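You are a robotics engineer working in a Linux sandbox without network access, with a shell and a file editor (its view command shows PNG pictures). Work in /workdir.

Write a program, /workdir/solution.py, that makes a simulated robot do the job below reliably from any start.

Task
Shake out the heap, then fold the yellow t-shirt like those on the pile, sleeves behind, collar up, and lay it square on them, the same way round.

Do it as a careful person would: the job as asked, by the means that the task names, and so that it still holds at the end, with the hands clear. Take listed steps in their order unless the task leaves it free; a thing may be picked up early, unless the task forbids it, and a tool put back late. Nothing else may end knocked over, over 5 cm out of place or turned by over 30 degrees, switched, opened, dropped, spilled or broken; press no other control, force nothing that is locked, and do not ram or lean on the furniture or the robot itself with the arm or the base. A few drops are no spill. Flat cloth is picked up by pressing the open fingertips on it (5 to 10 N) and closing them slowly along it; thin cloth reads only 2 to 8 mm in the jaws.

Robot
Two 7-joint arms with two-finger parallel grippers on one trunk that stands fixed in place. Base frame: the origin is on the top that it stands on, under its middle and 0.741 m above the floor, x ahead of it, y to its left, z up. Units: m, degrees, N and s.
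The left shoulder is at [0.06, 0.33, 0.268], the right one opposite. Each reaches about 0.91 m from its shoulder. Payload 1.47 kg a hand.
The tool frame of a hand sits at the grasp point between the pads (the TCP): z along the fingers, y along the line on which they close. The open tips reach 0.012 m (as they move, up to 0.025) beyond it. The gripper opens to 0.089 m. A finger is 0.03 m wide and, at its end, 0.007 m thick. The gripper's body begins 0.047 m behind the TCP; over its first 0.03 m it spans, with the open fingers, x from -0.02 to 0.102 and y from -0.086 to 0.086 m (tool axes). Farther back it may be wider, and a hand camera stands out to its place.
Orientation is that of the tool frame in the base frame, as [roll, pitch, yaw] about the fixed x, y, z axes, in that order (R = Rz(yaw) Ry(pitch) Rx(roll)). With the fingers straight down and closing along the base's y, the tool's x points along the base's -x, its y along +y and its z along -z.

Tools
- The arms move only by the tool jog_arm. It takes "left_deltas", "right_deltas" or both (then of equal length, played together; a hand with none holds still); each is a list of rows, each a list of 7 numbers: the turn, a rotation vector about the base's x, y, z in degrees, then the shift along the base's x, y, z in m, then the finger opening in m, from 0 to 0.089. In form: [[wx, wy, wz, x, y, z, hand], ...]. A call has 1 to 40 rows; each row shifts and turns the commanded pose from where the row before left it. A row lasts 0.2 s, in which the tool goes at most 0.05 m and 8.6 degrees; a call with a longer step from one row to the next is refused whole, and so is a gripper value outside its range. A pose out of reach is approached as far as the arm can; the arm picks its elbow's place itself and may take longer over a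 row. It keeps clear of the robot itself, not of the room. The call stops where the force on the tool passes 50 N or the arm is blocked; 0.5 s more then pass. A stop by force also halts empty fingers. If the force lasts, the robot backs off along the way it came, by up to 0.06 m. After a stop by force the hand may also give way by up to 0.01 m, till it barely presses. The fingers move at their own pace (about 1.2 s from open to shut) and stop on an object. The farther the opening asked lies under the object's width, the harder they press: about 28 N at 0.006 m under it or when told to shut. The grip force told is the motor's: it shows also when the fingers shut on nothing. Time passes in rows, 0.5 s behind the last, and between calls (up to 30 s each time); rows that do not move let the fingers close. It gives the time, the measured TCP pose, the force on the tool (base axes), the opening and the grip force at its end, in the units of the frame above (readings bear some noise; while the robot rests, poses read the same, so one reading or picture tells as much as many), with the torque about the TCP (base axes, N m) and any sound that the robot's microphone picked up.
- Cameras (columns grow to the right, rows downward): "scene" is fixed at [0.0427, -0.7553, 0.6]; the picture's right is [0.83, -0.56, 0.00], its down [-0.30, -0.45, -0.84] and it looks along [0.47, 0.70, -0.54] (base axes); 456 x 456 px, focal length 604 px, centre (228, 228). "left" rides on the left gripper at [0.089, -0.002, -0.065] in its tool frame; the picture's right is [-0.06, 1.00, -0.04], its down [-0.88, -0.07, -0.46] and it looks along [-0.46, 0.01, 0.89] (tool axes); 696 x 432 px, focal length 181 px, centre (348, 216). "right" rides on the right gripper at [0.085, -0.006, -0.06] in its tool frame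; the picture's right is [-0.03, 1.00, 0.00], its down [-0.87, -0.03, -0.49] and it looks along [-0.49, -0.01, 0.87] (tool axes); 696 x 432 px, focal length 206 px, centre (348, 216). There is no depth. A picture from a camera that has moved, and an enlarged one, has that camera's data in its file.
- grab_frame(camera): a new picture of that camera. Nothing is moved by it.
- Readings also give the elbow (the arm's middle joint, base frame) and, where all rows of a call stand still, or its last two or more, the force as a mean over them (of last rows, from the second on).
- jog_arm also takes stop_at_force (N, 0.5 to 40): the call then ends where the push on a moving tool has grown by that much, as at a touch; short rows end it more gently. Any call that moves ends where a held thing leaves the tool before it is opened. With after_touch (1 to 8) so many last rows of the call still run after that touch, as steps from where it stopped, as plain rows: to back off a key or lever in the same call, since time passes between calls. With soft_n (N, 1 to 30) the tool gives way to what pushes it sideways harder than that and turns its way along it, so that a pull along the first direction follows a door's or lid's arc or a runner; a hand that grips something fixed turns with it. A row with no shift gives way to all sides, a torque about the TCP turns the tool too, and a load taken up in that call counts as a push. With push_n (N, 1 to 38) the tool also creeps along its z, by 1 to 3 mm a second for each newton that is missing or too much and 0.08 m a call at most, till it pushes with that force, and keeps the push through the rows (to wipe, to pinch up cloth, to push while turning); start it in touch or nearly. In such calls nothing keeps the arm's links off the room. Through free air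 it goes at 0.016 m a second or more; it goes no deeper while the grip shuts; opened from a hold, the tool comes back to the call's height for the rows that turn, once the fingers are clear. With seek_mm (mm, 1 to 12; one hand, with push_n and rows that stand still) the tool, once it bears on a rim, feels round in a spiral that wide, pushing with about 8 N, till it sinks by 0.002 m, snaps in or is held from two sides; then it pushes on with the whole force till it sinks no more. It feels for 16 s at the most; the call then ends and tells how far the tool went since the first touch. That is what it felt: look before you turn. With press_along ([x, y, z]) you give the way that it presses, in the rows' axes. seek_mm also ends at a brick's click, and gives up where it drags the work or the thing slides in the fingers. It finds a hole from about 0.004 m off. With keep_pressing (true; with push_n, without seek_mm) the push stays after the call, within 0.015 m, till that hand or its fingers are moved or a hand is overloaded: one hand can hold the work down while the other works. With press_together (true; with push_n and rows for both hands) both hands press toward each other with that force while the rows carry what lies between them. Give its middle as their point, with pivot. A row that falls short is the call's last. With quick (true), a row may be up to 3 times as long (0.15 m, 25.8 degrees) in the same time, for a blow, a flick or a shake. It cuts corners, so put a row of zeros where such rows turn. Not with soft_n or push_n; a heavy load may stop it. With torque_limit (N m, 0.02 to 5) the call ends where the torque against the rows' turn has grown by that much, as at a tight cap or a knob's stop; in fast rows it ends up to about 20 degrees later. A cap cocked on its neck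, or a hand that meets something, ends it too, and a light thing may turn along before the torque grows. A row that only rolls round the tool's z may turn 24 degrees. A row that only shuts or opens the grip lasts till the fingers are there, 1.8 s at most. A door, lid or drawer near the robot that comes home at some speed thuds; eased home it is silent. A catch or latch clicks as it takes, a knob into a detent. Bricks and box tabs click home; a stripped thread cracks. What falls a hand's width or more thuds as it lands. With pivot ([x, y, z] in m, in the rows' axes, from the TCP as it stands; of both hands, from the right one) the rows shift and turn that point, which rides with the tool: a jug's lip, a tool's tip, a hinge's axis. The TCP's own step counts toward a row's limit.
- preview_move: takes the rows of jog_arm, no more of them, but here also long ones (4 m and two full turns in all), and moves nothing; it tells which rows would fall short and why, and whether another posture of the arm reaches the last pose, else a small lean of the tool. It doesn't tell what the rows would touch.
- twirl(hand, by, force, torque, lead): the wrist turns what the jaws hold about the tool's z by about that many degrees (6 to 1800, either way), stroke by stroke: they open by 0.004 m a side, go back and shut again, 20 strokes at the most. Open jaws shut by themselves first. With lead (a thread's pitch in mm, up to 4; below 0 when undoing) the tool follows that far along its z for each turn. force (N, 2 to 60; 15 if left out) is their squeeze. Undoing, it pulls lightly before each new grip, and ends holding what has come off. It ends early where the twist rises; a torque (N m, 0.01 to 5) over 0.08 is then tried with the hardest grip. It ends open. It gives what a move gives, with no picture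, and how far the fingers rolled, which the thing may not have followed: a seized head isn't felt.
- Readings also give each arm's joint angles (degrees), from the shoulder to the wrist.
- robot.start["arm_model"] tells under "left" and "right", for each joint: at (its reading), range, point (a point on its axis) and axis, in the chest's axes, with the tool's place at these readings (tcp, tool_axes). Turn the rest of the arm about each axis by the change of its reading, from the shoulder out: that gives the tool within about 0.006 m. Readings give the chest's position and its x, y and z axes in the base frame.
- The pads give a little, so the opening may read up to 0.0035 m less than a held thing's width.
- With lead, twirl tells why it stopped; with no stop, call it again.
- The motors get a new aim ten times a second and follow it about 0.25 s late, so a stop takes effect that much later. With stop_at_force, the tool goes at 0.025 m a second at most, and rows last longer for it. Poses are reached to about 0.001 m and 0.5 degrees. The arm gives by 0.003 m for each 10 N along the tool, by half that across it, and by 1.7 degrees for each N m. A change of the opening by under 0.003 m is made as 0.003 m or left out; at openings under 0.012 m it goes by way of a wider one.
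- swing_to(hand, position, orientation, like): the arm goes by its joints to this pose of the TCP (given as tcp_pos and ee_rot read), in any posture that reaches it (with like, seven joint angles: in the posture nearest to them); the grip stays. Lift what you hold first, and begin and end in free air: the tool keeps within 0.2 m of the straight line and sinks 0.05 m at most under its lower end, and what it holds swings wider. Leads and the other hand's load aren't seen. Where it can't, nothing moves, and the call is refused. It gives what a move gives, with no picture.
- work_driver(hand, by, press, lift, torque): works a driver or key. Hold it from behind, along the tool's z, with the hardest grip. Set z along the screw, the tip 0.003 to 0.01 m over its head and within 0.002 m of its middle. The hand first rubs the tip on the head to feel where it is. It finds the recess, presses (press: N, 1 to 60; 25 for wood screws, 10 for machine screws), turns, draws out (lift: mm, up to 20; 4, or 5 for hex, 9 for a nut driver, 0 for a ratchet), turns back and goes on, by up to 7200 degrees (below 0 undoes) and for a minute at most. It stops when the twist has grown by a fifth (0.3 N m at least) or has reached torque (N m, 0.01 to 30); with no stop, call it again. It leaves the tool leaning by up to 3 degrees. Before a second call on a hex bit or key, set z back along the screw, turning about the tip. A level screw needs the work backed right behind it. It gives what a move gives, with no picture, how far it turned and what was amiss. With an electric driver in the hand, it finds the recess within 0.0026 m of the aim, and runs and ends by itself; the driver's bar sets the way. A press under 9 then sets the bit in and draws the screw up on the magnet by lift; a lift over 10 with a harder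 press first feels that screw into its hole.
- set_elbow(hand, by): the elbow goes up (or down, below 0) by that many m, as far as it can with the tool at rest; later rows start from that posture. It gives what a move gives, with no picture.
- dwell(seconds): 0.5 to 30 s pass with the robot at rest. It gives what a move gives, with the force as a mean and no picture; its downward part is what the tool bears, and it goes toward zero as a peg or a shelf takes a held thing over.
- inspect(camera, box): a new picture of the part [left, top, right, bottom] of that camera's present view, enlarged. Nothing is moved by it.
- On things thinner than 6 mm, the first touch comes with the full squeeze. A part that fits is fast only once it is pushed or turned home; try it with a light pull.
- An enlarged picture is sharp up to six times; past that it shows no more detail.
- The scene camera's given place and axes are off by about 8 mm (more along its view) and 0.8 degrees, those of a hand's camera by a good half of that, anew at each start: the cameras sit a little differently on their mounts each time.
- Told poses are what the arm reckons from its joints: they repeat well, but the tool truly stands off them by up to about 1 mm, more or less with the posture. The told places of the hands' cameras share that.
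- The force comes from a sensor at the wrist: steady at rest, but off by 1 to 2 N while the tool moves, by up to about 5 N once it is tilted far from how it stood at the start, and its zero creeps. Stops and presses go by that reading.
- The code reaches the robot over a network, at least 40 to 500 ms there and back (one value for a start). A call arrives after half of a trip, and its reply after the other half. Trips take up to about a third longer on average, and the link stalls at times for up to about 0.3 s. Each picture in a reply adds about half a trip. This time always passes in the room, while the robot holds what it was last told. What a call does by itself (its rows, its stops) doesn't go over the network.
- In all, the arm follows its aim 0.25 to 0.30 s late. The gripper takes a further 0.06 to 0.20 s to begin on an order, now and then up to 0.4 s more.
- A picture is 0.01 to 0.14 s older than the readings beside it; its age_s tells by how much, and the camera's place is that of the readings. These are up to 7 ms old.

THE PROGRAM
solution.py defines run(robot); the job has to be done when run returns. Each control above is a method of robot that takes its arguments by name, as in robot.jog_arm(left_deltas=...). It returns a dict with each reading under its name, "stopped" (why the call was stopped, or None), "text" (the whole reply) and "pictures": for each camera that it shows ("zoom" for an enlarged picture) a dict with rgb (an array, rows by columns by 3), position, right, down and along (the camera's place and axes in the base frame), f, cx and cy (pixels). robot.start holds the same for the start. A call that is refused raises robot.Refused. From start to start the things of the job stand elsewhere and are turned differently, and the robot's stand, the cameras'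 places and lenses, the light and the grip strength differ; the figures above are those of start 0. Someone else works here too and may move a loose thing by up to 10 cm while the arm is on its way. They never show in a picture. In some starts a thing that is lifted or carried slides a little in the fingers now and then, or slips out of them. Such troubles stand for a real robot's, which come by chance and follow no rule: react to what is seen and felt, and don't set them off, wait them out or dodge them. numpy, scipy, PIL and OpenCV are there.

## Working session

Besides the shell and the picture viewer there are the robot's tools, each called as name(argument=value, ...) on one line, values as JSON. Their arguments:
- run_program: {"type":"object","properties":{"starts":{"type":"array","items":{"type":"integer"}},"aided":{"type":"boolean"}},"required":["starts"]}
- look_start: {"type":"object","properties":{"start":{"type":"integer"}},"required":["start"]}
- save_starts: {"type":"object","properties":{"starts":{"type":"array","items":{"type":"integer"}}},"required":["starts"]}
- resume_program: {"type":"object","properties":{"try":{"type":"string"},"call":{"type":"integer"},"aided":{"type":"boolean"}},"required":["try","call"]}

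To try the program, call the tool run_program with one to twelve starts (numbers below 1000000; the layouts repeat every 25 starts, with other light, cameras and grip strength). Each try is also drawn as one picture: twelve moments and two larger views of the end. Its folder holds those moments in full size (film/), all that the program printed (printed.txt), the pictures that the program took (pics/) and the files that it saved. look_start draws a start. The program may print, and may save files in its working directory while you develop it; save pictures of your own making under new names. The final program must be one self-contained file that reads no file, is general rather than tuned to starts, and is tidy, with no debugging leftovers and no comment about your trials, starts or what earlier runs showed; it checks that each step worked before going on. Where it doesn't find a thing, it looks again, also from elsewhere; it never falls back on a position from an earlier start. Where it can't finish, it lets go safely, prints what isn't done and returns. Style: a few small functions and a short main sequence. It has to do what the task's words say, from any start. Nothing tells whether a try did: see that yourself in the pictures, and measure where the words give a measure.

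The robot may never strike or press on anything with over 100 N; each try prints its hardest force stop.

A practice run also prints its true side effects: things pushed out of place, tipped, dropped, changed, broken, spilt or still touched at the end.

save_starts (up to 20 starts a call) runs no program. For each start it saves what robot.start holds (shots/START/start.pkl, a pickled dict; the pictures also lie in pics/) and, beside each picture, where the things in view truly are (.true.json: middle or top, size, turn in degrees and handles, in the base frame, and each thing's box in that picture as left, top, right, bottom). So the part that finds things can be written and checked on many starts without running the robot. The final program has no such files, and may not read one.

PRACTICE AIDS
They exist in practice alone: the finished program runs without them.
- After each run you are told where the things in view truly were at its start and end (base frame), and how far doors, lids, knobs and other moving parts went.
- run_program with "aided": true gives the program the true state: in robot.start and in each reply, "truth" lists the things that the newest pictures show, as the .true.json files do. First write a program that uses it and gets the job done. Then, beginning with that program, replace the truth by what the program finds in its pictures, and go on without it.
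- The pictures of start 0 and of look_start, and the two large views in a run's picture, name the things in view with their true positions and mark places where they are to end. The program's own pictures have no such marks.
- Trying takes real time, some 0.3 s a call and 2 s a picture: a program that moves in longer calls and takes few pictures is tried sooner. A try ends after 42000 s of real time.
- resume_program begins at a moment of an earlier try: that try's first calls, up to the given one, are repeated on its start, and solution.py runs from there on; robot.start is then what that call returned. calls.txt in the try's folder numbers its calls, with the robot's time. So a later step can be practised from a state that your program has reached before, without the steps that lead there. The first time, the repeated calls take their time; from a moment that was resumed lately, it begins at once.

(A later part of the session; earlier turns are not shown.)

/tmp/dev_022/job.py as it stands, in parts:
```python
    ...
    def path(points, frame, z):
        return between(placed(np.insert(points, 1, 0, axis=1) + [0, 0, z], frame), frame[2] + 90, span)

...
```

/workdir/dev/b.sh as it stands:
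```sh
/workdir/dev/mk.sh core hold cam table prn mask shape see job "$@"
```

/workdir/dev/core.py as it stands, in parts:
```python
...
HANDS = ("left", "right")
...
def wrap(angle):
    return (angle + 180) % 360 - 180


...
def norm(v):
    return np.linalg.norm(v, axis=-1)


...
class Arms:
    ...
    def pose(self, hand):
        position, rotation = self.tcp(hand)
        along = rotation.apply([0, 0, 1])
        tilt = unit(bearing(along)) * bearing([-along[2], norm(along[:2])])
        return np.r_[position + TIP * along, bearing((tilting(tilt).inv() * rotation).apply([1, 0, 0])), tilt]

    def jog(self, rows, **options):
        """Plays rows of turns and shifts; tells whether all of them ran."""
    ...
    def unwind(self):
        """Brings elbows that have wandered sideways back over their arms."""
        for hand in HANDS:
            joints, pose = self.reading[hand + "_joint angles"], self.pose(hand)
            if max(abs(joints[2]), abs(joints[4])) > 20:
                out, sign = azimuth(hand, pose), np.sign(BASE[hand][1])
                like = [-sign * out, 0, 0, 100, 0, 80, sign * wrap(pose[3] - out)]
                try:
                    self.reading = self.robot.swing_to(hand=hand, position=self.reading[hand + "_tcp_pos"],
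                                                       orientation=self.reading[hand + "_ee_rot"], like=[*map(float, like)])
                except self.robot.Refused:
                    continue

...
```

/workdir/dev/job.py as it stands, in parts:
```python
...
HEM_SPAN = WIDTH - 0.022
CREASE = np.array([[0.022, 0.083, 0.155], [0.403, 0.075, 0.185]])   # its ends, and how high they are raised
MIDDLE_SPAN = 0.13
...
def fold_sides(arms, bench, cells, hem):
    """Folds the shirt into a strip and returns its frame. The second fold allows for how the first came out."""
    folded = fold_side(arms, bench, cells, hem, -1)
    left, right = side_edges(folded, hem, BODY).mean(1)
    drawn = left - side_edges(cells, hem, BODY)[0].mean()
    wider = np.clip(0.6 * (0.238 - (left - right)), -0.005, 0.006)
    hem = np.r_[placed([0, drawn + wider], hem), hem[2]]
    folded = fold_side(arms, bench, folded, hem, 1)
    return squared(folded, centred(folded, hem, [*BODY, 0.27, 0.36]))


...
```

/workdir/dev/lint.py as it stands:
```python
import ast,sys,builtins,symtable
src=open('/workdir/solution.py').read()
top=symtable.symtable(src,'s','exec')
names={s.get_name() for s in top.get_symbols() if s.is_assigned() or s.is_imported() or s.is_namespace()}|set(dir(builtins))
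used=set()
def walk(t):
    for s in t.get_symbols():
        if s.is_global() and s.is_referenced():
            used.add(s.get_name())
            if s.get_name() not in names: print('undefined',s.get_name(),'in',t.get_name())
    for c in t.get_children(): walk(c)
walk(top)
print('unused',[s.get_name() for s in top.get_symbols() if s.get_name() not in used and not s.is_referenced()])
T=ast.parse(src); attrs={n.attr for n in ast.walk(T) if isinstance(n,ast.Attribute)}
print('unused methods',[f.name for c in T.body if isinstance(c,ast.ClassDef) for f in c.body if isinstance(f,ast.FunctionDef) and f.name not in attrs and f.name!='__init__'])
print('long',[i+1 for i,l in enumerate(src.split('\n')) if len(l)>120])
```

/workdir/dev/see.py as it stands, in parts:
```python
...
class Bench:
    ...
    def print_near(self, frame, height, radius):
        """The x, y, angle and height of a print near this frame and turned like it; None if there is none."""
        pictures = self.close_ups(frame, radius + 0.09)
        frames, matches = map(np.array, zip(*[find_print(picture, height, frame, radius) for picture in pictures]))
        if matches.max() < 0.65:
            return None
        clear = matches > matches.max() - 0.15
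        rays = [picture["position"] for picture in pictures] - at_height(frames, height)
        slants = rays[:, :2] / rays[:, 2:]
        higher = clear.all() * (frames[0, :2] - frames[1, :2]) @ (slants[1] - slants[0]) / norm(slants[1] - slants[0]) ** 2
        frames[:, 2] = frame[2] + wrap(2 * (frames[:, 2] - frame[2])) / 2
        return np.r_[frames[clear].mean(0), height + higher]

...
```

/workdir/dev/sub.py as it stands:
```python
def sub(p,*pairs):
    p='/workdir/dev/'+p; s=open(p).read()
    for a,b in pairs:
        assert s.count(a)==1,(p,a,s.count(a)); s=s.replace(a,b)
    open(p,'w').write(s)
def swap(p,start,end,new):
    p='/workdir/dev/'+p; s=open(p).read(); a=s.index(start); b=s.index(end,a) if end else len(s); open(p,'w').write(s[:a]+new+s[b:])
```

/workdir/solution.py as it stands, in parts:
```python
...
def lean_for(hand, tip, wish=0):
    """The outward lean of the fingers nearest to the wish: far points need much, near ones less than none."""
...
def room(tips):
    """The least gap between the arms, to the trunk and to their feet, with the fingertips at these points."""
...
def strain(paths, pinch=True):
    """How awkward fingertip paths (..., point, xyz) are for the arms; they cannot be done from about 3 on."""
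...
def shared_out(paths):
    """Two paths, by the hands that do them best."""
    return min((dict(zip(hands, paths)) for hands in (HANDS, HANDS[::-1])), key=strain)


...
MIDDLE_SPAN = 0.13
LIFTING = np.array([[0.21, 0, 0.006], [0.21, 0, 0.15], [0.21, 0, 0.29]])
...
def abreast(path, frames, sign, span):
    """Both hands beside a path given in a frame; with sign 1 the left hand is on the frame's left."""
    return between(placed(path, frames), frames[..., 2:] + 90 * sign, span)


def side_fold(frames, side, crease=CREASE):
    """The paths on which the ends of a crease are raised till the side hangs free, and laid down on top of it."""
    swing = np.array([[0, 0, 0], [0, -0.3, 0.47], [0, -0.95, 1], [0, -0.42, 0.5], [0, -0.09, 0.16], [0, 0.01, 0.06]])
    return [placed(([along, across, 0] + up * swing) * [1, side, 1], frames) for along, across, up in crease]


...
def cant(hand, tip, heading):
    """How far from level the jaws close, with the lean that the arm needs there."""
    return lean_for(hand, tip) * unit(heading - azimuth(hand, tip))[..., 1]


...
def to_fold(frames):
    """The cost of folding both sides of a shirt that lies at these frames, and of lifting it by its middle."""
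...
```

```bash
cd /workdir; cat > /tmp/e.py <<'E'
import sys; sys.path.insert(0,'/workdir/dev')
from sub import *
sub('job.py',("[[0.022, 0.083, 0.155], [0.403, 0.075, 0.185]]","[[0.022, 0.085, 0.155], [0.403, 0.078, 0.185]]"),
("np.clip(0.6 * (0.238 - (left - right)), -0.005, 0.006)","np.clip(0.6 * (0.236 - (left - right)), -0.006, 0.004)"))
E
python3 /tmp/e.py; dev/b.sh; python3 dev/lint.py; awk 'length>120 {print NR": "$0}' solution.py; python3 -m pyflakes solution.py 2>&1 | head
```

```text
unused ['run']
unused methods []
long [239, 291, 304, 338, 440, 674, 712, 724, 799, 800, 891]
239:                                                        orientation=self.reading[hand + "_ee_rot"], like=[*map(float, like)])
291:     return np.stack([ray @ picture["right"], ray @ picture["down"]], -1) * picture["f"] / depth + [picture["cx"], picture["cy"]]
304:     rays = (pixels - [picture["cx"], picture["cy"]]) / picture["f"] @ [picture["right"], picture["down"]] + picture["along"]
338:     return crossing[..., 2] > np.interp(np.abs(crossing[..., 1]), [0.029, 0.03, 0.075, 0.15], [-0.025, 0.036, 0.036, -0.025])
440:     fit = optimize.minimize(mismatch, np.zeros(3), method="Nelder-Mead", options={"initial_simplex": np.eye(4, 3), "xatol": 0.02})
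674:         higher = clear.all() * (frames[0, :2] - frames[1, :2]) @ (slants[1] - slants[0]) / norm(slants[1] - slants[0]) ** 2
712: CORNERS = np.array([[0, 0], [0, 0.16], [0.26, 0.16], [0.26, 0.195], [0.33, 0.2], [0.39, 0.16], [0.435, 0.055], [0.425, 0]])
724:     return np.array([[length + 0.05, 0, length + 0.03], [length - 0.04, 0, length - 0.035], [0.06, 0, 0.045], [0.02, 0, 0.009]])
799:     """The frame at which a hanging sheet is best laid down: on free table, and handy for the arms now and afterwards."""
800:     frames = np.stack(np.meshgrid(np.arange(0.1, 0.66, 0.015), np.arange(-0.5, 0.5, 0.015), np.arange(-180, 180, 7.5)), -1)
891:         arms.jog({hand: [np.r_[0, 0, 0, step * line]] + [np.zeros(6)] * 3 for hand, step in zip(HANDS, (0.014, -0.014))})
python3.13: No module named pyflakes
```

```bash
cd /workdir; cat > /tmp/e.py <<'E'
import sys; sys.path.insert(0,'/workdir/dev')
from sub import *
sub('core.py',
("""                like = [-sign * out, 0, 0, 100, 0, 80, sign * wrap(pose[3] - out)]
""","""                like = np.r_[-sign * out, 0, 0, 100, 0, 80, sign * wrap(pose[3] - out)].tolist()
"""),("like=[*map(float, like)])","like=like)"))
sub('cam.py',
("""    return np.stack([ray @ picture["right"], ray @ picture["down"]], -1) * picture["f"] / depth + [picture["cx"], picture["cy"]]
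""","""    aside = np.stack([ray @ picture["right"], ray @ picture["down"]], -1)
    return aside * picture["f"] / depth + [picture["cx"], picture["cy"]]
"""),
("""    rays = (pixels - [picture["cx"], picture["cy"]]) / picture["f"] @ [picture["right"], picture["down"]] + picture["along"]
""","""    aside = (pixels - [picture["cx"], picture["cy"]]) / picture["f"]
    rays = aside @ [picture["right"], picture["down"]] + picture["along"]
"""),
("""    return crossing[..., 2] > np.interp(np.abs(crossing[..., 1]), [0.029, 0.03, 0.075, 0.15], [-0.025, 0.036, 0.036, -0.025])
""","""    fingers = np.interp(np.abs(crossing[..., 1]), [0.029, 0.03, 0.075, 0.15], [-0.025, 0.036, 0.036, -0.025])
    return crossing[..., 2] > fingers
"""))
sub('prn.py',
("""method="Nelder-Mead", options=""","""method="Nelder-Mead",
                            options="""))
sub('see.py',
("""        slants = rays[:, :2] / rays[:, 2:]
        higher = clear.all() * (frames[0, :2] - frames[1, :2]) @ (slants[1] - slants[0]) / norm(slants[1] - slants[0]) ** 2
""","""        parallax = rays[1, :2] / rays[1, 2] - rays[0, :2] / rays[0, 2]
        higher = clear.all() * (frames[0, :2] - frames[1, :2]) @ parallax / norm(parallax) ** 2
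"""))
sub('job.py',
("[0.33, 0.2], [0.39, 0.16], [0.435","[0.33, 0.2], [0.39, 0.16],\n                    [0.435"),
("length - 0.035], [0.06, 0, 0.045]","length - 0.035],\n                     [0.06, 0, 0.045]"),
("on free table, and handy for the arms now and afterwards.","on free table, and handy now and afterwards."),
("""    frames = np.stack(np.meshgrid(np.arange(0.1, 0.66, 0.015), np.arange(-0.5, 0.5, 0.015), np.arange(-180, 180, 7.5)), -1)
""","""    frames = np.stack(np.mgrid[0.1:0.66:0.015, -0.5:0.5:0.015, -180:180:7.5], -1)
"""),
("""        arms.jog({hand: [np.r_[0, 0, 0, step * line]] + [np.zeros(6)] * 3 for hand, step in zip(HANDS, (0.014, -0.014))})
""","""        rows = np.outer([0.014, 0, 0, 0], np.r_[0, 0, 0, line])
        arms.jog({"left": rows, "right": -rows})
"""))
E
python3 /tmp/e.py; dev/b.sh; python3 dev/lint.py; python3 dev/smoke.py 047_start552 2>&1 | tail -5; dev/b.sh dbg dbg2 res x13
```

```text
unused ['run']
unused methods []
long []
smoke done [5]
```

run_program(starts=[732,751,754,759,765,766,768,769,772,760,762,755], aided=true)

```text
start 732: the program ran to its end; ended at 445 s after 221 calls; force stops 0; side effects: none; picture: runs/056_start732/film.png
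truly, at the start (base frame, m): yellow t-shirt middle [0.558, -0.257, 0.025], its own corners (two of the hem, then the upper outer ends) [[0.5, -0.203, -0.005], [0.556, -0.25, -0.005], [0.52, -0.361, -0.005], [0.576, -0.165, -0.005]], the middle of its top edge [0.599, -0.334, -0.001], 21% lying open; folded t-shirt middle [0.323, 0.069, 0.025], turned 153.0 degrees; folded t-shirt middle [0.32, 0.069, 0.004], turned 150.0 degrees
truly, at the end (base frame, m): yellow t-shirt middle [0.469, -0.176, -0.002], its own corners (two of the hem, then the upper outer ends) [[0.741, -0.163, -0.005], [0.549, 0.08, 0.01], [0.285, -0.099, 0.006], [0.524, -0.351, -0.001]], the middle of its top edge [0.314, -0.301, -0.005], 93% lying open
OVER

start 751: the program ran to its end; ended at 246 s after 161 calls; force stops 0; side effects: none; picture: runs/056_start751/film.png
truly, at the start (base frame, m): yellow t-shirt middle [0.461, -0.301, 0.022], its own corners (two of the hem, then the upper outer ends) [[0.424, -0.231, -0.008], [0.461, -0.293, -0.008], [0.392, -0.387, -0.009], [0.508, -0.219, -0.009]], the middle of its top edge [0.475, -0.387, -0.005], 21% lying open; folded t-shirt middle [0.29, 0.132, 0.021], turned 107.0 degrees; folded t-shirt middle [0.294, 0.138, 0.0], turned 105.0 degrees
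truly, at the end (base frame, m): yellow t-shirt middle [0.305, 0.137, 0.049], its own corners (two of the hem, then the upper outer ends) [[0.223, 0.031, 0.041], [0.241, 0.153, 0.052], [0.281, 0.147, 0.04], [0.261, 0.191, 0.071]], the middle of its top edge [0.203, 0.103, 0.033], 28% lying open; folded t-shirt middle [0.29, 0.132, 0.021], turned 107.0 degrees
end t=234 ([-0.003, 0.01], 0.2, 0.037) [-0.121 -0.092] [0.105 0.109]
mm centre [-14,0] corners [[87,106],[-103,88],[-109,-83],[88,-77]] own_corners [[97,77],[43,-34],[6,-16],[12,-64]] neck [94,2] top 0.055

start 754: the program ran to its end; ended at 234 s after 161 calls; force stops 0; side effects: none; picture: runs/056_start754/film.png
truly, at the start (base frame, m): yellow t-shirt middle [0.39, -0.269, 0.023], its own corners (two of the hem, then the upper outer ends) [[0.331, -0.216, -0.007], [0.388, -0.262, -0.007], [0.354, -0.373, -0.008], [0.407, -0.176, -0.008]], the middle of its top edge [0.432, -0.345, -0.004], 21% lying open; folded t-shirt middle [0.215, 0.068, 0.022], turned 102.0 degrees; folded t-shirt middle [0.219, 0.075, 0.001], turned 100.0 degrees
truly, at the end (base frame, m): yellow t-shirt middle [0.227, 0.075, 0.049], its own corners (two of the hem, then the upper outer ends) [[0.143, 0.021, 0.044], [0.144, 0.078, 0.053], [0.177, 0.066, 0.05], [0.179, 0.107, 0.055]], the middle of its top edge [0.125, 0.038, 0.036], 27% lying open; folded t-shirt middle [0.215, 0.068, 0.022], turned 102.0 degrees
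end t=224 ([0.001, 0.007], 4.1, 0.035) [-0.125 -0.102] [0.111 0.101]
mm centre [-13,-2] corners [[93,90],[-108,86],[-103,-98],[91,-76]] own_corners [[81,33],[67,-23],[38,-4],[27,-44]] neck [94,12] top 0.046

start 759: the program ran to its end; ended at 248 s after 160 calls; force stops 0; side effects: none; picture: runs/056_start759/film.png
truly, at the start (base frame, m): yellow t-shirt middle [0.579, -0.291, 0.027], its own corners (two of the hem, then the upper outer ends) [[0.532, -0.227, -0.004], [0.578, -0.284, -0.004], [0.523, -0.387, -0.004], [0.614, -0.204, -0.004]], the middle of its top edge [0.605, -0.374, 0.0], 21% lying open; folded t-shirt middle [0.349, 0.19, 0.026], turned 122.0 degrees; folded t-shirt middle [0.342, 0.202, 0.005], turned 119.0 degrees
truly, at the end (base frame, m): yellow t-shirt middle [0.365, 0.195, 0.053], its own corners (two of the hem, then the upper outer ends) [[0.301, 0.102, 0.048], [0.265, 0.189, 0.056], [0.328, 0.173, 0.052], [0.301, 0.205, 0.068]], the middle of its top edge [0.278, 0.135, 0.046], 26% lying open; folded t-shirt middle [0.349, 0.19, 0.026], turned 122.0 degrees
end t=240 ([-0.005, 0.006], 1.4, 0.036) [-0.124 -0.1  ] [0.106 0.098]
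mm centre [-16,2] corners [[81,93],[-106,89],[-115,-85],[89,-70]] own_corners [[88,46],[72,-47],[27,0],[33,-41]] neck [90,5] top 0.053

start 765: the program ran to its end; ended at 236 s after 160 calls; force stops 0; side effects: none; picture: runs/056_start765/film.png
truly, at the start (base frame, m): yellow t-shirt middle [0.613, -0.244, 0.029], its own corners (two of the hem, then the upper outer ends) [[0.572, -0.177, -0.001], [0.613, -0.237, -0.001], [0.548, -0.334, -0.002], [0.655, -0.16, -0.002]], the middle of its top edge [0.632, -0.329, 0.002], 21% lying open; folded t-shirt middle [0.288, 0.174, 0.028], turned 113.0 degrees; folded t-shirt middle [0.291, 0.181, 0.007], turned 111.0 degrees
truly, at the end (base frame, m): yellow t-shirt middle [0.3, 0.18, 0.053], its own corners (two of the hem, then the upper outer ends) [[0.246, 0.11, 0.049], [0.202, 0.18, 0.054], [0.292, 0.155, 0.055], [0.237, 0.188, 0.06]], the middle of its top edge [0.193, 0.143, 0.041], 27% lying open; folded t-shirt middle [0.288, 0.174, 0.028], turned 113.0 degrees; folded t-shirt middle [0.291, 0.181, 0.007], turned 111.0 degrees
end t=225 ([0.007, 0.0], -0.4, 0.032) [-0.114 -0.102] [0.118 0.107]
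mm centre [-12,-1] corners [[95,87],[-108,89],[-111,-91],[120,-54]] own_corners [[66,42],[78,-40],[6,19],[43,-33]] neck [101,-10] top 0.052

start 766: the program ran to its end; ended at 201 s after 164 calls; force stops 0; side effects: child tee is still touched; picture: runs/056_start766/film.png
truly, at the start (base frame, m): yellow t-shirt middle [0.344, -0.306, 0.03], its own corners (two of the hem, then the upper outer ends) [[0.276, -0.265, 0.0], [0.341, -0.299, 0.0], [0.329, -0.415, -0.001], [0.342, -0.212, -0.001]], the middle of its top edge [0.401, -0.372, 0.004], 21% lying open; folded t-shirt middle [0.167, 0.18, 0.03], turned 142.0 degrees
truly, at the end (base frame, m): yellow t-shirt middle [0.166, 0.195, 0.06], its own corners (two of the hem, then the upper outer ends) [[0.151, 0.102, 0.048], [0.088, 0.158, 0.06], [0.105, 0.166, 0.07], [0.133, 0.156, 0.071]], the middle of its top edge [0.102, 0.11, 0.044], 28% lying open; folded t-shirt middle [0.167, 0.18, 0.03], turned 142.0 degrees; folded t-shirt middle [0.162, 0.182, 0.008], turned 140.0 degrees
STOP t=186.4 None ["left hand out of reach, approached as far as the arm can: row 3 (row 3: the arm would meet the robot's body; short by 0.093 m and 14.0 degrees)"]
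STOP t=191.2 None ["left hand out of reach, approached as far as the arm can: row 1 (row 1: the arm would meet the robot's body; short by 0.004 m and 0.0 degrees)"]
end t=195 ([0.007, -0.008], 0.6, 0.041) [-0.122 -0.112] [0.119 0.107]
mm centre [-13,-8] corners [[103,-74],[74,105],[-106,82],[-110,-86]] own_corners [[70,36],[63,-48],[47,-39],[38,-11]] neck [93,-7] top 0.052

start 768: the program ran to its end; ended at 209 s after 161 calls; force stops 0; side effects: none; picture: runs/056_start768/film.png
truly, at the start (base frame, m): yellow t-shirt middle [0.437, -0.33, 0.027], its own corners (two of the hem, then the upper outer ends) [[0.366, -0.296, -0.004], [0.433, -0.323, -0.004], [0.434, -0.44, -0.004], [0.426, -0.236, -0.004]], the middle of its top edge [0.5, -0.39, 0.0], 20% lying open; folded t-shirt middle [0.226, 0.092, 0.026], turned 133.0 degrees; folded t-shirt middle [0.221, 0.099, 0.005], turned 130.0 degrees
truly, at the end (base frame, m): yellow t-shirt middle [0.238, 0.102, 0.051], its own corners (two of the hem, then the upper outer ends) [[0.198, -0.006, 0.044], [0.14, 0.062, 0.049], [0.235, 0.066, 0.05], [0.181, 0.104, 0.055]], the middle of its top edge [0.161, 0.027, 0.04], 26% lying open; folded t-shirt middle [0.226, 0.092, 0.026], turned 133.0 degrees
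end t=202 ([-0.004, 0.005], 0.5, 0.032) [-0.125 -0.095] [0.11  0.104]
mm centre [-13,2] corners [[87,-81],[89,89],[-107,85],[-111,-83]] own_corners [[90,53],[85,-36],[13,26],[27,-39]] neck [94,4] top 0.048

start 769: the program ran to its end; ended at 260 s after 157 calls; force stops 0; side effects: none; picture: runs/056_start769/film.png
truly, at the start (base frame, m): yellow t-shirt middle [0.529, -0.239, 0.028], its own corners (two of the hem, then the upper outer ends) [[0.495, -0.167, -0.003], [0.53, -0.231, -0.003], [0.455, -0.321, -0.003], [0.58, -0.16, -0.003]], the middle of its top edge [0.539, -0.325, 0.001], 21% lying open; folded t-shirt middle [0.305, 0.181, 0.027], turned 126.0 degrees; folded t-shirt middle [0.297, 0.194, 0.006], turned 123.0 degrees
truly, at the end (base frame, m): yellow t-shirt middle [0.317, 0.192, 0.056], its own corners (two of the hem, then the upper outer ends) [[0.251, 0.094, 0.046], [0.237, 0.17, 0.053], [0.289, 0.157, 0.065], [0.261, 0.21, 0.067]], the middle of its top edge [0.236, 0.124, 0.043], 25% lying open; folded t-shirt middle [0.305, 0.181, 0.027], turned 126.0 degrees; folded t-shirt middle [0.297, 0.194, 0.006], turned 123.0 degrees
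end t=249 ([-0.003, 0.001], 0.6, 0.041) [-0.121 -0.101] [0.109 0.094]
mm centre [-13,-1] corners [[87,89],[-109,74],[-101,-92],[87,-80]] own_corners [[98,39],[64,-30],[30,11],[21,-49]] neck [92,6] top 0.049

start 772: the program ran to its end; ended at 209 s after 161 calls; force stops 0; side effects: none; picture: runs/056_start772/film.png
truly, at the start (base frame, m): yellow t-shirt middle [0.288, -0.361, 0.03], its own corners (two of the hem, then the upper outer ends) [[0.289, -0.281, 0.0], [0.292, -0.354, 0.0], [0.186, -0.403, -0.001], [0.369, -0.311, -0.001]], the middle of its top edge [0.26, -0.443, 0.003], 21% lying open; folded t-shirt middle [0.504, 0.136, 0.029], turned 63.0 degrees; folded t-shirt middle [0.51, 0.138, 0.008], turned 60.0 degrees
truly, at the end (base frame, m): yellow t-shirt middle [0.514, 0.133, 0.055], its own corners (two of the hem, then the upper outer ends) [[0.401, 0.141, 0.045], [0.445, 0.184, 0.053], [0.456, 0.138, 0.05], [0.492, 0.19, 0.066]], the middle of its top edge [0.416, 0.176, 0.041], 26% lying open; folded t-shirt middle [0.504, 0.136, 0.029], turned 63.0 degrees; folded t-shirt middle [0.51, 0.138, 0.008], turned 60.0 degrees
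end t=203 ([-0.002, 0.004], 0.3, 0.033) [-0.122 -0.108] [0.113 0.1  ]
mm centre [-12,-3] corners [[93,79],[-101,85],[-109,-89],[90,-78]] own_corners [[93,41],[72,-18],[42,19],[33,-44]] neck [95,3] top 0.049

start 760: the program ran to its end; ended at 216 s after 158 calls; force stops 0; side effects: none; picture: runs/056_start760/film.png
truly, at the start (base frame, m): yellow t-shirt middle [0.53, -0.305, 0.03], its own corners (two of the hem, then the upper outer ends) [[0.465, -0.259, -0.001], [0.527, -0.298, -0.001], [0.506, -0.413, -0.001], [0.535, -0.211, -0.001]], the middle of its top edge [0.58, -0.376, 0.003], 21% lying open; folded t-shirt middle [0.276, 0.118, 0.029], turned 117.0 degrees; folded t-shirt middle [0.271, 0.129, 0.008], turned 115.0 degrees
truly, at the end (base frame, m): yellow t-shirt middle [0.284, 0.124, 0.056], its own corners (two of the hem, then the upper outer ends) [[0.229, 0.059, 0.048], [0.206, 0.108, 0.055], [0.243, 0.079, 0.059], [0.233, 0.138, 0.067]], the middle of its top edge [0.187, 0.069, 0.041], 27% lying open; folded t-shirt middle [0.276, 0.118, 0.029], turned 117.0 degrees; folded t-shirt middle [0.271, 0.129, 0.008], turned 115.0 degrees
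end t=209 ([0.009, 0.004], -1.0, 0.035) [-0.122 -0.101] [0.116 0.093]
mm centre [-9,-4] corners [[98,84],[-104,81],[-111,-87],[101,-84]] own_corners [[70,28],[68,-26],[48,17],[30,-40]] neck [103,0] top 0.047

start 762: the program ran to its end; ended at 213 s after 163 calls; force stops 0; side effects: none; picture: runs/056_start762/film.png
truly, at the start (base frame, m): yellow t-shirt middle [0.508, -0.228, 0.025], its own corners (two of the hem, then the upper outer ends) [[0.436, -0.196, -0.005], [0.504, -0.222, -0.005], [0.507, -0.338, -0.006], [0.495, -0.134, -0.006]], the middle of its top edge [0.572, -0.286, -0.001], 21% lying open; folded t-shirt middle [0.258, 0.159, 0.025], turned 150.0 degrees; folded t-shirt middle [0.255, 0.159, 0.003], turned 147.0 degrees
truly, at the end (base frame, m): yellow t-shirt middle [0.261, 0.168, 0.053], its own corners (two of the hem, then the upper outer ends) [[0.249, 0.103, 0.056], [0.201, 0.127, 0.047], [0.216, 0.151, 0.058], [0.229, 0.157, 0.063]], the middle of its top edge [0.219, 0.062, 0.037], 28% lying open; folded t-shirt middle [0.258, 0.159, 0.025], turned 150.0 degrees
end t=207 ([0.012, 0.009], 1.1, 0.043) [-0.108 -0.098] [0.115 0.1  ]
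mm centre [-8,-3] corners [[99,-85],[89,102],[-106,79],[-105,-95]] own_corners [[54,19],[57,-34],[29,-33],[17,-25]] neck [105,14] top 0.051

start 755: the program ran to its end; ended at 258 s after 162 calls; force stops 0; side effects: none; picture: runs/056_start755/film.png
truly, at the start (base frame, m): yellow t-shirt middle [0.397, -0.376, 0.024], its own corners (two of the hem, then the upper outer ends) [[0.338, -0.323, -0.006], [0.395, -0.368, -0.006], [0.362, -0.48, -0.006], [0.413, -0.283, -0.006]], the middle of its top edge [0.441, -0.451, -0.002], 20% lying open; folded t-shirt middle [0.252, 0.111, 0.024], turned 159.0 degrees; folded t-shirt middle [0.243, 0.117, 0.003], turned 157.0 degrees
truly, at the end (base frame, m): yellow t-shirt middle [0.26, 0.118, 0.049], its own corners (two of the hem, then the upper outer ends) [[0.278, 0.009, 0.045], [0.176, 0.064, 0.043], [0.269, 0.08, 0.052], [0.199, 0.098, 0.058]], the middle of its top edge [0.236, 0.007, 0.036], 28% lying open; folded t-shirt middle [0.252, 0.111, 0.024], turned 159.0 degrees
end t=245 ([0.002, 0.015], 2.5, 0.032) [-0.124 -0.096] [0.115 0.096]
mm centre [-10,3] corners [[100,-64],[92,98],[-104,90],[-103,-87]] own_corners [[86,58],[70,-57],[23,25],[30,-47]] neck [103,20] top 0.047
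```

```bash
cd /workdir; grep -h "^## step\|^## find_hem\|^## best_place\|^## shirt\|^## stretch\|FAILED" runs/056_start732/log.txt | cut -c1-170; tail -22 runs/056_start766/log.txt | grep -v "^##" | cut -c1-330; python3 dev/w.py 222 8 056_start732
```

```text
## shirt [0.325, 0.069, 243.488] -0.005 0.029 None
## find_hem None
## step open_out {}
## best_place <lambda> [0.424, -0.39, 105.0] -1 room [0.073, 0.076, 0.066, 0.092]
## stretch 0.405
## shirt [0.325, 0.069, 243.459] -0.006 0.029 None
## find_hem [0.366, -0.132, 287.0] [[0.158, 0.16, 0.17], [-0.16, -0.159, -0.18]] [0.272, 0.254]
## step lay_by_hem {'turn_over': False}
## best_place to_fold [0.648, -0.038, -142.5] -1 room [0.027, 0.072, 0.16, 0.162]
## shirt [0.325, 0.069, 243.436] -0.006 0.029 None
## find_hem [0.65, -0.032, 219.0] [[0.159, 0.16, 0.16], [-0.162, -0.161, -0.162]] [0.417, 0.43]
## step lay_by_hem {'turn_over': False}
## best_place to_fold [0.648, -0.038, -142.5] -1 room [0.027, 0.072, 0.16, 0.162]
## shirt [0.325, 0.069, 243.533] -0.006 0.029 None
## find_hem [0.647, -0.041, 217.0] [[0.159, 0.16, 0.16], [-0.16, -0.159, -0.16]] [0.415, 0.429]
## step lay_by_hem {'turn_over': False}
## best_place to_fold [0.648, -0.038, -142.5] -1 room [0.027, 0.072, 0.16, 0.162]
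## shirt [0.325, 0.069, 243.471] -0.006 0.029 None
## find_hem [0.651, -0.035, 219.0] [[0.159, 0.16, 0.16], [-0.161, -0.161, -0.162]] [0.416, 0.43]
## step lay_by_hem {'turn_over': False}
## best_place to_fold [0.648, -0.038, -142.5] -1 room [0.027, 0.072, 0.16, 0.162]
## shirt [0.325, 0.069, 243.489] -0.007 0.029 None
## find_hem [0.648, -0.036, 218.0] [[0.158, 0.16, 0.161], [-0.16, -0.159, -0.159]] [0.414, 0.426]
## step lay_by_hem {'turn_over': False}
## best_place to_fold [0.648, -0.038, -142.5] -1 room [0.027, 0.072, 0.16, 0.162]
## shirt [0.325, 0.069, 243.534] -0.006 0.029 None
## find_hem [0.649, -0.042, 217.0] [[0.155, 0.161, 0.164], [-0.162, -0.158, -0.156]] [0.415, 0.422]
## step lay_by_hem {'turn_over': False}
## best_place to_fold [0.648, -0.038, -142.5] -1 room [0.027, 0.072, 0.16, 0.162]
## shirt [0.325, 0.069, 243.577] -0.006 0.029 None
## find_hem [0.652, -0.042, 217.0] [[0.157, 0.161, 0.164], [-0.165, -0.161, -0.159]] [0.418, 0.425]
## step lay_by_hem {'turn_over': False}
## best_place to_fold [0.648, -0.038, -142.5] -1 room [0.027, 0.072, 0.16, 0.162]
## shirt [0.325, 0.069, 243.523] -0.006 0.029 None
jog 5 {} 1s t=162.5 ('l', [0.425, -0.007, 0.053, -116.205, -1.416, -2.424], [-0.1, 0.0, 0.3], 0.0699, [49, 17, -8, 122, 8, 40, -80]) ('r', [0.368, -0.124, 0.053, -116.3, 7.444, 15.061], [-0.4, -0.1, -0.2], 0.0699, [-18, -13, 54, 157, 53, 23, 105])
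jog 1 {'stop_at_force': 12} 8s t=164.6 ('l', [0.426, -0.008, 0.015, -116.805, -1.441, -2.409], [0.1, 0.1, 0.0], 0.0699, [48, 22, -7, 122, 9, 35, -82]) ('r', [0.367, -0.123, 0.015, -116.215, 7.817, 15.657], [-0.7, 0.0, 0.0], 0.0699, [-19, 1, 57, 158, 52, 8, 102])
jog 3 {'push_n': 7} 14s t=165.8 ('l', [0.426, -0.008, 0.006, -116.805, -1.441, -2.409], [-0.1, 0.0, 1.0], 0.0699, [48, 23, -6, 122, 9, 33, -82]) ('r', [0.369, -0.122, 0.009, -116.315, 7.8, 15.554], [-0.2, -0.2, 0.4], 0.0699, [-19, 3, 56, 158, 50, 5, 104])
jog 4 {'push_n': 7} 18s t=167.1 ('l', [0.426, -0.009, -0.0, -116.802, -1.352, -2.454], [-0.3, 0.5, 3.8], 0.0699, [48, 24, -6, 122, 9, 32, -82]) ('r', [0.37, -0.12, 0.001, -116.3, 7.709, 15.599], [-0.4, -0.5, 1.1], 0.0699, [-17, 7, 54, 158, 46, 2, 106])
jog 6 {'push_n': 7} 27s t=168.9 ('l', [0.427, -0.009, -0.001, -116.797, -1.218, -2.634], [-0.7, 0.8, 6.7], 0.0707, [48, 24, -6, 122, 10, 32, -82]) ('r', [0.371, -0.119, -0.0, -116.2, 7.682, 15.612], [-1.5, -1.3, 6.1], 0.0707, [-16, 7, 53, 158, 45, 2, 107])
jog 13 {'push_n': 7} 60s t=172.2 ('l', [0.427, -0.01, 0.006, -116.195, -1.189, -2.87], [-0.9, 0.4, 8.1], 0.0091, [48, 23, -6, 122, 9, 33, -82]) ('r', [0.371, -0.119, 0.006, -116.031, 7.81, 15.55], [-0.9, 0.8, 6.7], 0.0073, [-16, 5, 54, 158, 47, 4, 106])
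jog 26 {} 105s t=178.0 ('l', [0.03, 0.113, 0.268, -37.615, 13.169, -10.27], [1.2, -1.3, -0.1], 0.0088, [53, -80, 32, 151, 24, 89, 30]) ('r', [0.132, 0.032, 0.269, -37.589, -24.705, 18.563], [-1.2, 1.5, -0.3], 0.0068, [15, -34, 33, 135, 48, 83, 71])
jog 3 {} 19s t=179.2 ('l', [0.03, 0.113, 0.268, -37.615, 13.09, -10.209], [1.4, -1.4, -0.1], 0.0088, [53, -80, 32, 151, 24, 89, 30]) ('r', [0.133, 0.032, 0.27, -37.69, -24.594, 18.545], [-1.3, 1.6, -0.7], 0.0068, [15, -34, 33, 135, 48, 83, 71])
jog 14 {} 74s t=182.5 ('l', [0.164, 0.288, 0.063, -36.945, -23.592, -17.169], [0.0, -0.7, 0.8], 0.0088, [21, -47, -38, 176, -11, 70, -31]) ('r', [0.269, 0.208, 0.063, -37.146, -45.682, -2.539], [-0.1, 1.1, -0.1], 0.0068, [37, 61, 30, 61, 10, 89, 94])
jog 6 {} 24s t=184.4 ('l', [0.19, 0.308, 0.123, -37.165, -23.746, -17.522], [0.2, 0.1, 0.3], 0.0348, [23, -48, -37, 165, -8, 82, -31]) ('r', [0.316, 0.212, 0.111, -36.913, -45.755, -2.352], [0.4, 0.9, -0.2], 0.0348, [43, 74, 29, 24, 8, 110, 97])
jog 3 {'quick': True} 19s t=186.4 ('l', [0.104, 0.213, 0.16, -37.021, -10.263, -2.61], [-0.2, -0.1, 0.3], 0.0348, [39, -81, 6, 172, 15, 94, 4]) ('r', [0.24, 0.046, 0.159, -37.239, -11.198, 16.737], [-0.4, -0.2, -0.3], 0.0348, [17, -14, 36, 139, 36, 51, 67])
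STOP t=186.4 None ["left hand out of reach, approached as far as the arm can: row 3 (row 3: the arm would meet the robot's body; short by 0.093 m and 14.0 degrees)"]
jog 5 {} 20s t=189.5 ('l', [0.017, 0.217, 0.16, -37.339, 3.686, 0.708], [-0.2, -0.1, -0.2], 0.0348, [87, -89, 21, 172, 17, 97, 52]) ('r', [0.239, 0.047, 0.16, -37.256, -11.136, 16.818], [0.1, 0.1, -0.2], 0.0348, [27, -13, 26, 140, 33, 49, 70])
jog 4 {} 7s t=191.2 ('l', [0.017, 0.217, 0.156, -37.344, 3.527, 0.829], [-0.2, -0.1, 0.0], 0.0348, [87, -89, 21, 173, 17, 97, 52]) ('r', [0.238, 0.047, 0.152, -37.245, -11.278, 16.797], [0.2, -0.1, 0.2], 0.0348, [28, -12, 27, 140, 34, 48, 69])
STOP t=191.2 None ["left hand out of reach, approached as far as the arm can: row 1 (row 1: the arm would meet the robot's body; short by 0.004 m and 0.0 degrees)"]
jog 6 {'quick': True} 15s t=192.9 ('l', [0.33, 0.399, 0.449, -24.816, -8.995, -12.463], [-0.2, -0.2, -0.2], 0.0889, [72, -48, -45, 92, -20, 123, 1]) ('r', [0.33, -0.041, 0.45, 24.86, -8.646, 12.405], [-0.2, 0.2, 0.1], 0.0884, [27, -12, 7, 90, 17, 101, 12])
jog 4 {'quick': True} 12s t=197.9 ('l', [0.249, 0.581, 0.451, 50.2, 0.141, 0.013], [-0.5, -0.1, -0.2], 0.0889, [-12, -28, -25, 98, -12, 107, 11]) ('r', [0.127, 0.089, 0.42, 78.775, 3.015, 14.185], [0.1, 0.0, 0.1], 0.0884, [43, -24, 27, 105, 12, 81, -8])
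```

View /tmp/a.png

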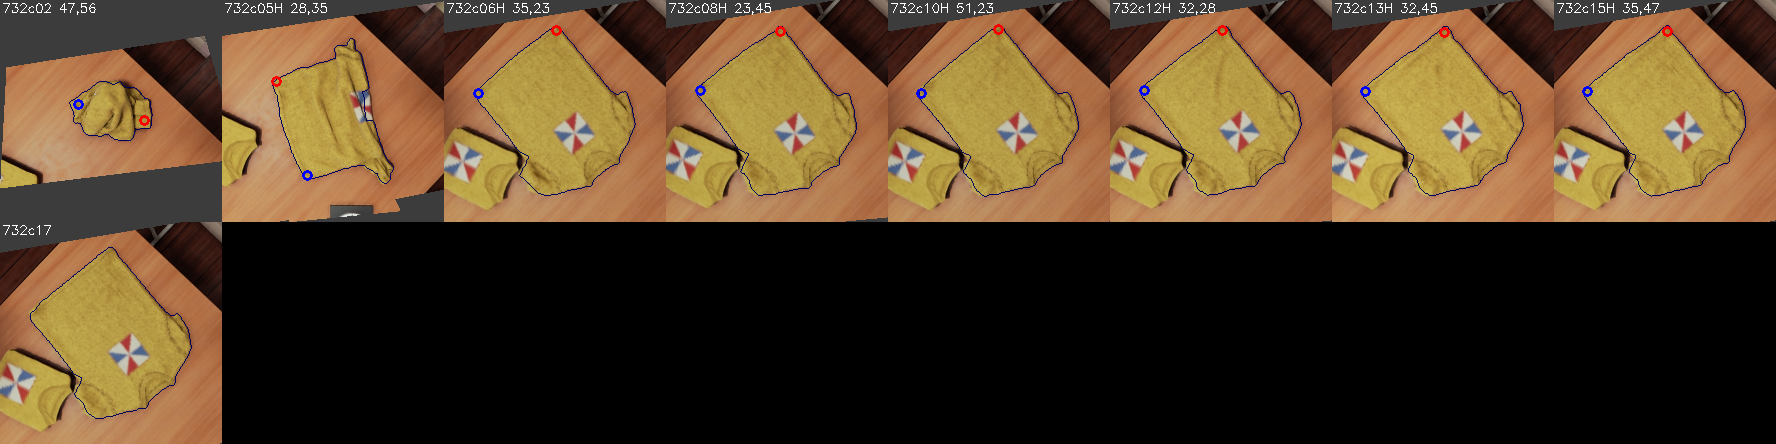

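```bash
cd /workdir; cat dev/t33.py; cat > /tmp/t.py <<'E'
import sys; sys.path.insert(0,'/workdir')
import os; os.chdir('/tmp')
from solution import *
import glob,pickle
np.set_printoptions(suppress=True,precision=3)
for f in ([0.648, -0.038, -142.5],[0.65, -0.032, 219.0],[0.647, -0.041, 217.0]):
    f=np.array(f); print(f,to_fold(f))
    for side in (1,-1):
        p=shared_out(side_fold(f,side)); print(' ',side,strain(p),room(p).min(),[(p[h][0][:2],round(float(lean_for(h,p[h][0]))),round(float(cant(h,p[h][0],f[2])))) for h in HANDS])
    m=abreast(LIFTING,f,-1,MIDDLE_SPAN); print('  mid',strain(m))
for d in sorted(glob.glob('/workdir/runs/05[246]*')):
    L=[l for l in open(d+'/log.txt') if l.startswith('## best_place to_fold')]
    if L: f=np.array(eval(L[0][22:L[0].index(']')+1])); print(d[-12:].replace('_start',':'),f,round(to_fold(f),1),end=' | ')
E
python3 /tmp/t.py; ls runs/056_start766/ runs/056_start766/film
```

```text
import sys,glob,re,pickle; sys.path.insert(0,'/workdir')
import os; os.chdir('/tmp')
from solution import *
done=set()
for d in sorted(glob.glob('/workdir/runs/05[012]_*'))[::-1]:
    n=int(d[-3:])%25
    if n in done: continue
    done.add(n); B=Bench.__new__(Bench); vars(B).update(pickle.load(open(d+'/d.pkl','rb'))['bench'])
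    old=[np.array(eval(l[l.index('['):l.index(']')+1])) for l in open(d+'/log.txt') if l.startswith('## best_place')]
    O=np.vstack([np.clip(OUTLINE,[0,-.17],[.3,.17]),[[0,.22],[0,-.22]]]); F=best_place(B,O,-1,.42,to_take(B,1,.275)); G=best_place(B,OUTLINE,-1,.298,to_fold)
    f=lambda v:np.round(v*[1000,1000,1]).astype(int).tolist()
    print(n,f(F-old[0]),'b%.0f w%.0f'%(100*B.free(placed(np.clip(O,[0,-.16],[1,.16]),F)).min(),100*B.free(placed(O,F)).min()),f(G-old[1]),'edge %.0f pile %.0f'%(1000*B.on_table(placed([[0,.16],[0,-.16]],G)).min(),1000*B.off_pile(placed(OUTLINE,G)).min()))
[   0.648   -0.038 -142.5  ] 9.114605991401374
  1 0.5258626468966707 0.15293268260156365 [(array([ 0.682, -0.119]), 14, -13), (array([ 0.376, -0.345]), 0, 0)]
  -1 0.0063415957236938655 0.15567971300685124 [(array([0.579, 0.016]), 0, 0), (array([ 0.281, -0.221]), 0, 0)]
  mid 2.5553641719886406
[  0.65   -0.032 219.   ] 9.65297493907453
  1 0.5134820325371761 0.156648843431612 [(array([ 0.686, -0.112]), 13, -13), (array([ 0.386, -0.346]), 0, 0)]
  -1 0.006171575597807471 0.1603162265828945 [(array([0.579, 0.02 ]), 0, 0), (array([ 0.288, -0.225]), 0, 0)]
  mid 2.856259430606097
[  0.647  -0.041 217.   ] 9.038424535527511
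  1 0.5360538520779009 0.15099371315042265 [(array([ 0.681, -0.122]), 14, -13), (array([ 0.372, -0.346]), 0, 0)]
  -1 0.006468931151022247 0.1534809829319488 [(array([0.578, 0.014]), 0, 0), (array([ 0.278, -0.221]), 0, 0)]
  mid 2.482571944207583
052:701 [  0.539  -0.354 135.   ] 2.0 | 052:704 [  0.487  -0.403 127.5  ] 2.5 | 052:705 [  0.554  -0.369 135.   ] 2.0 | 052:709 [  0.646  -0.183 172.5  ] 2.1 | 052:711 [  0.631  -0.178 157.5  ] 2.0 | 052:712 [  0.539  -0.369 135.   ] 2.1 | 052:715 [  0.618  -0.264 150.   ] 2.0 | 052:717 [  0.554  -0.384 135.   ] 2.0 | 052:718 [  0.588  -0.332 142.5  ] 2.0 | 052:719 [  0.573  -0.302 142.5  ] 2.0 | 052:720 [  0.646  -0.168 172.5  ] 2.0 | 052:722 [  0.588  -0.264 150.   ] 2.0 | 054:705 [  0.509  -0.384 135.   ] 2.8 | 054:712 [  0.539  -0.369 135.   ] 2.1 | 054:715 [  0.603  -0.264 150.   ] 2.0 | 054:718 [  0.588  -0.332 142.5  ] 2.0 | 054:719 [   0.648    0.067 -142.5  ] 2.0 | 054:727 [  0.505  -0.166 165.   ] 3.1 | 054:729 [  0.509  -0.384 135.   ] 2.8 | 054:732 [   0.633   -0.245 -180.   ] 3.5 | 054:734 [  0.603  -0.294 150.   ] 2.0 | 054:741 [  0.586  -0.163 157.5  ] 2.0 | 054:745 [  0.661  -0.153 172.5  ] 2.0 | 054:747 [  0.588  -0.264 150.   ] 2.0 | 056:732 [   0.648   -0.038 -142.5  ] 9.1 | 056:751 [  0.554  -0.339 135.   ] 2.0 | 056:754 [  0.509  -0.384 135.   ] 2.8 | 056:755 [  0.599  -0.324 135.   ] 2.0 | 056:759 [  0.603  -0.294 150.   ] 2.0 | 056:760 [  0.588  -0.332 142.5  ] 2.0 | 056:762 [  0.554  -0.354 135.   ] 2.0 | 056:765 [  0.618  -0.264 150.   ] 2.0 | 056:766 [  0.586  -0.148 157.5  ] 2.0 | 056:768 [  0.588  -0.332 142.5  ] 2.0 | 056:769 [   0.648    0.067 -142.5  ] 2.0 | 056:772 [  0.588  -0.264 150.   ] 2.0 | runs/056_start766/:
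c00.pkl
c01.pkl
c02.pkl
c03.pkl
c04.pkl
c05.pkl
c06.pkl
c07.pkl
c08.pkl
calls.txt
d.pkl
film
film.png
log.txt
pics
printed.txt
solution.py
v_c00.png
v_c01.png
v_c02.png
v_c03.png
v_c04.png
v_c05.png
v_c06.png
v_c07.png
v_c08.png

runs/056_start766/film:
00_0s.png
01_19s.png
02_31s.png
03_50s.png
04_66s.png
05_77s.png
06_99s.png
07_111s.png
08_133s.png
09_159s.png
10_178s.png
11_201s.png
```

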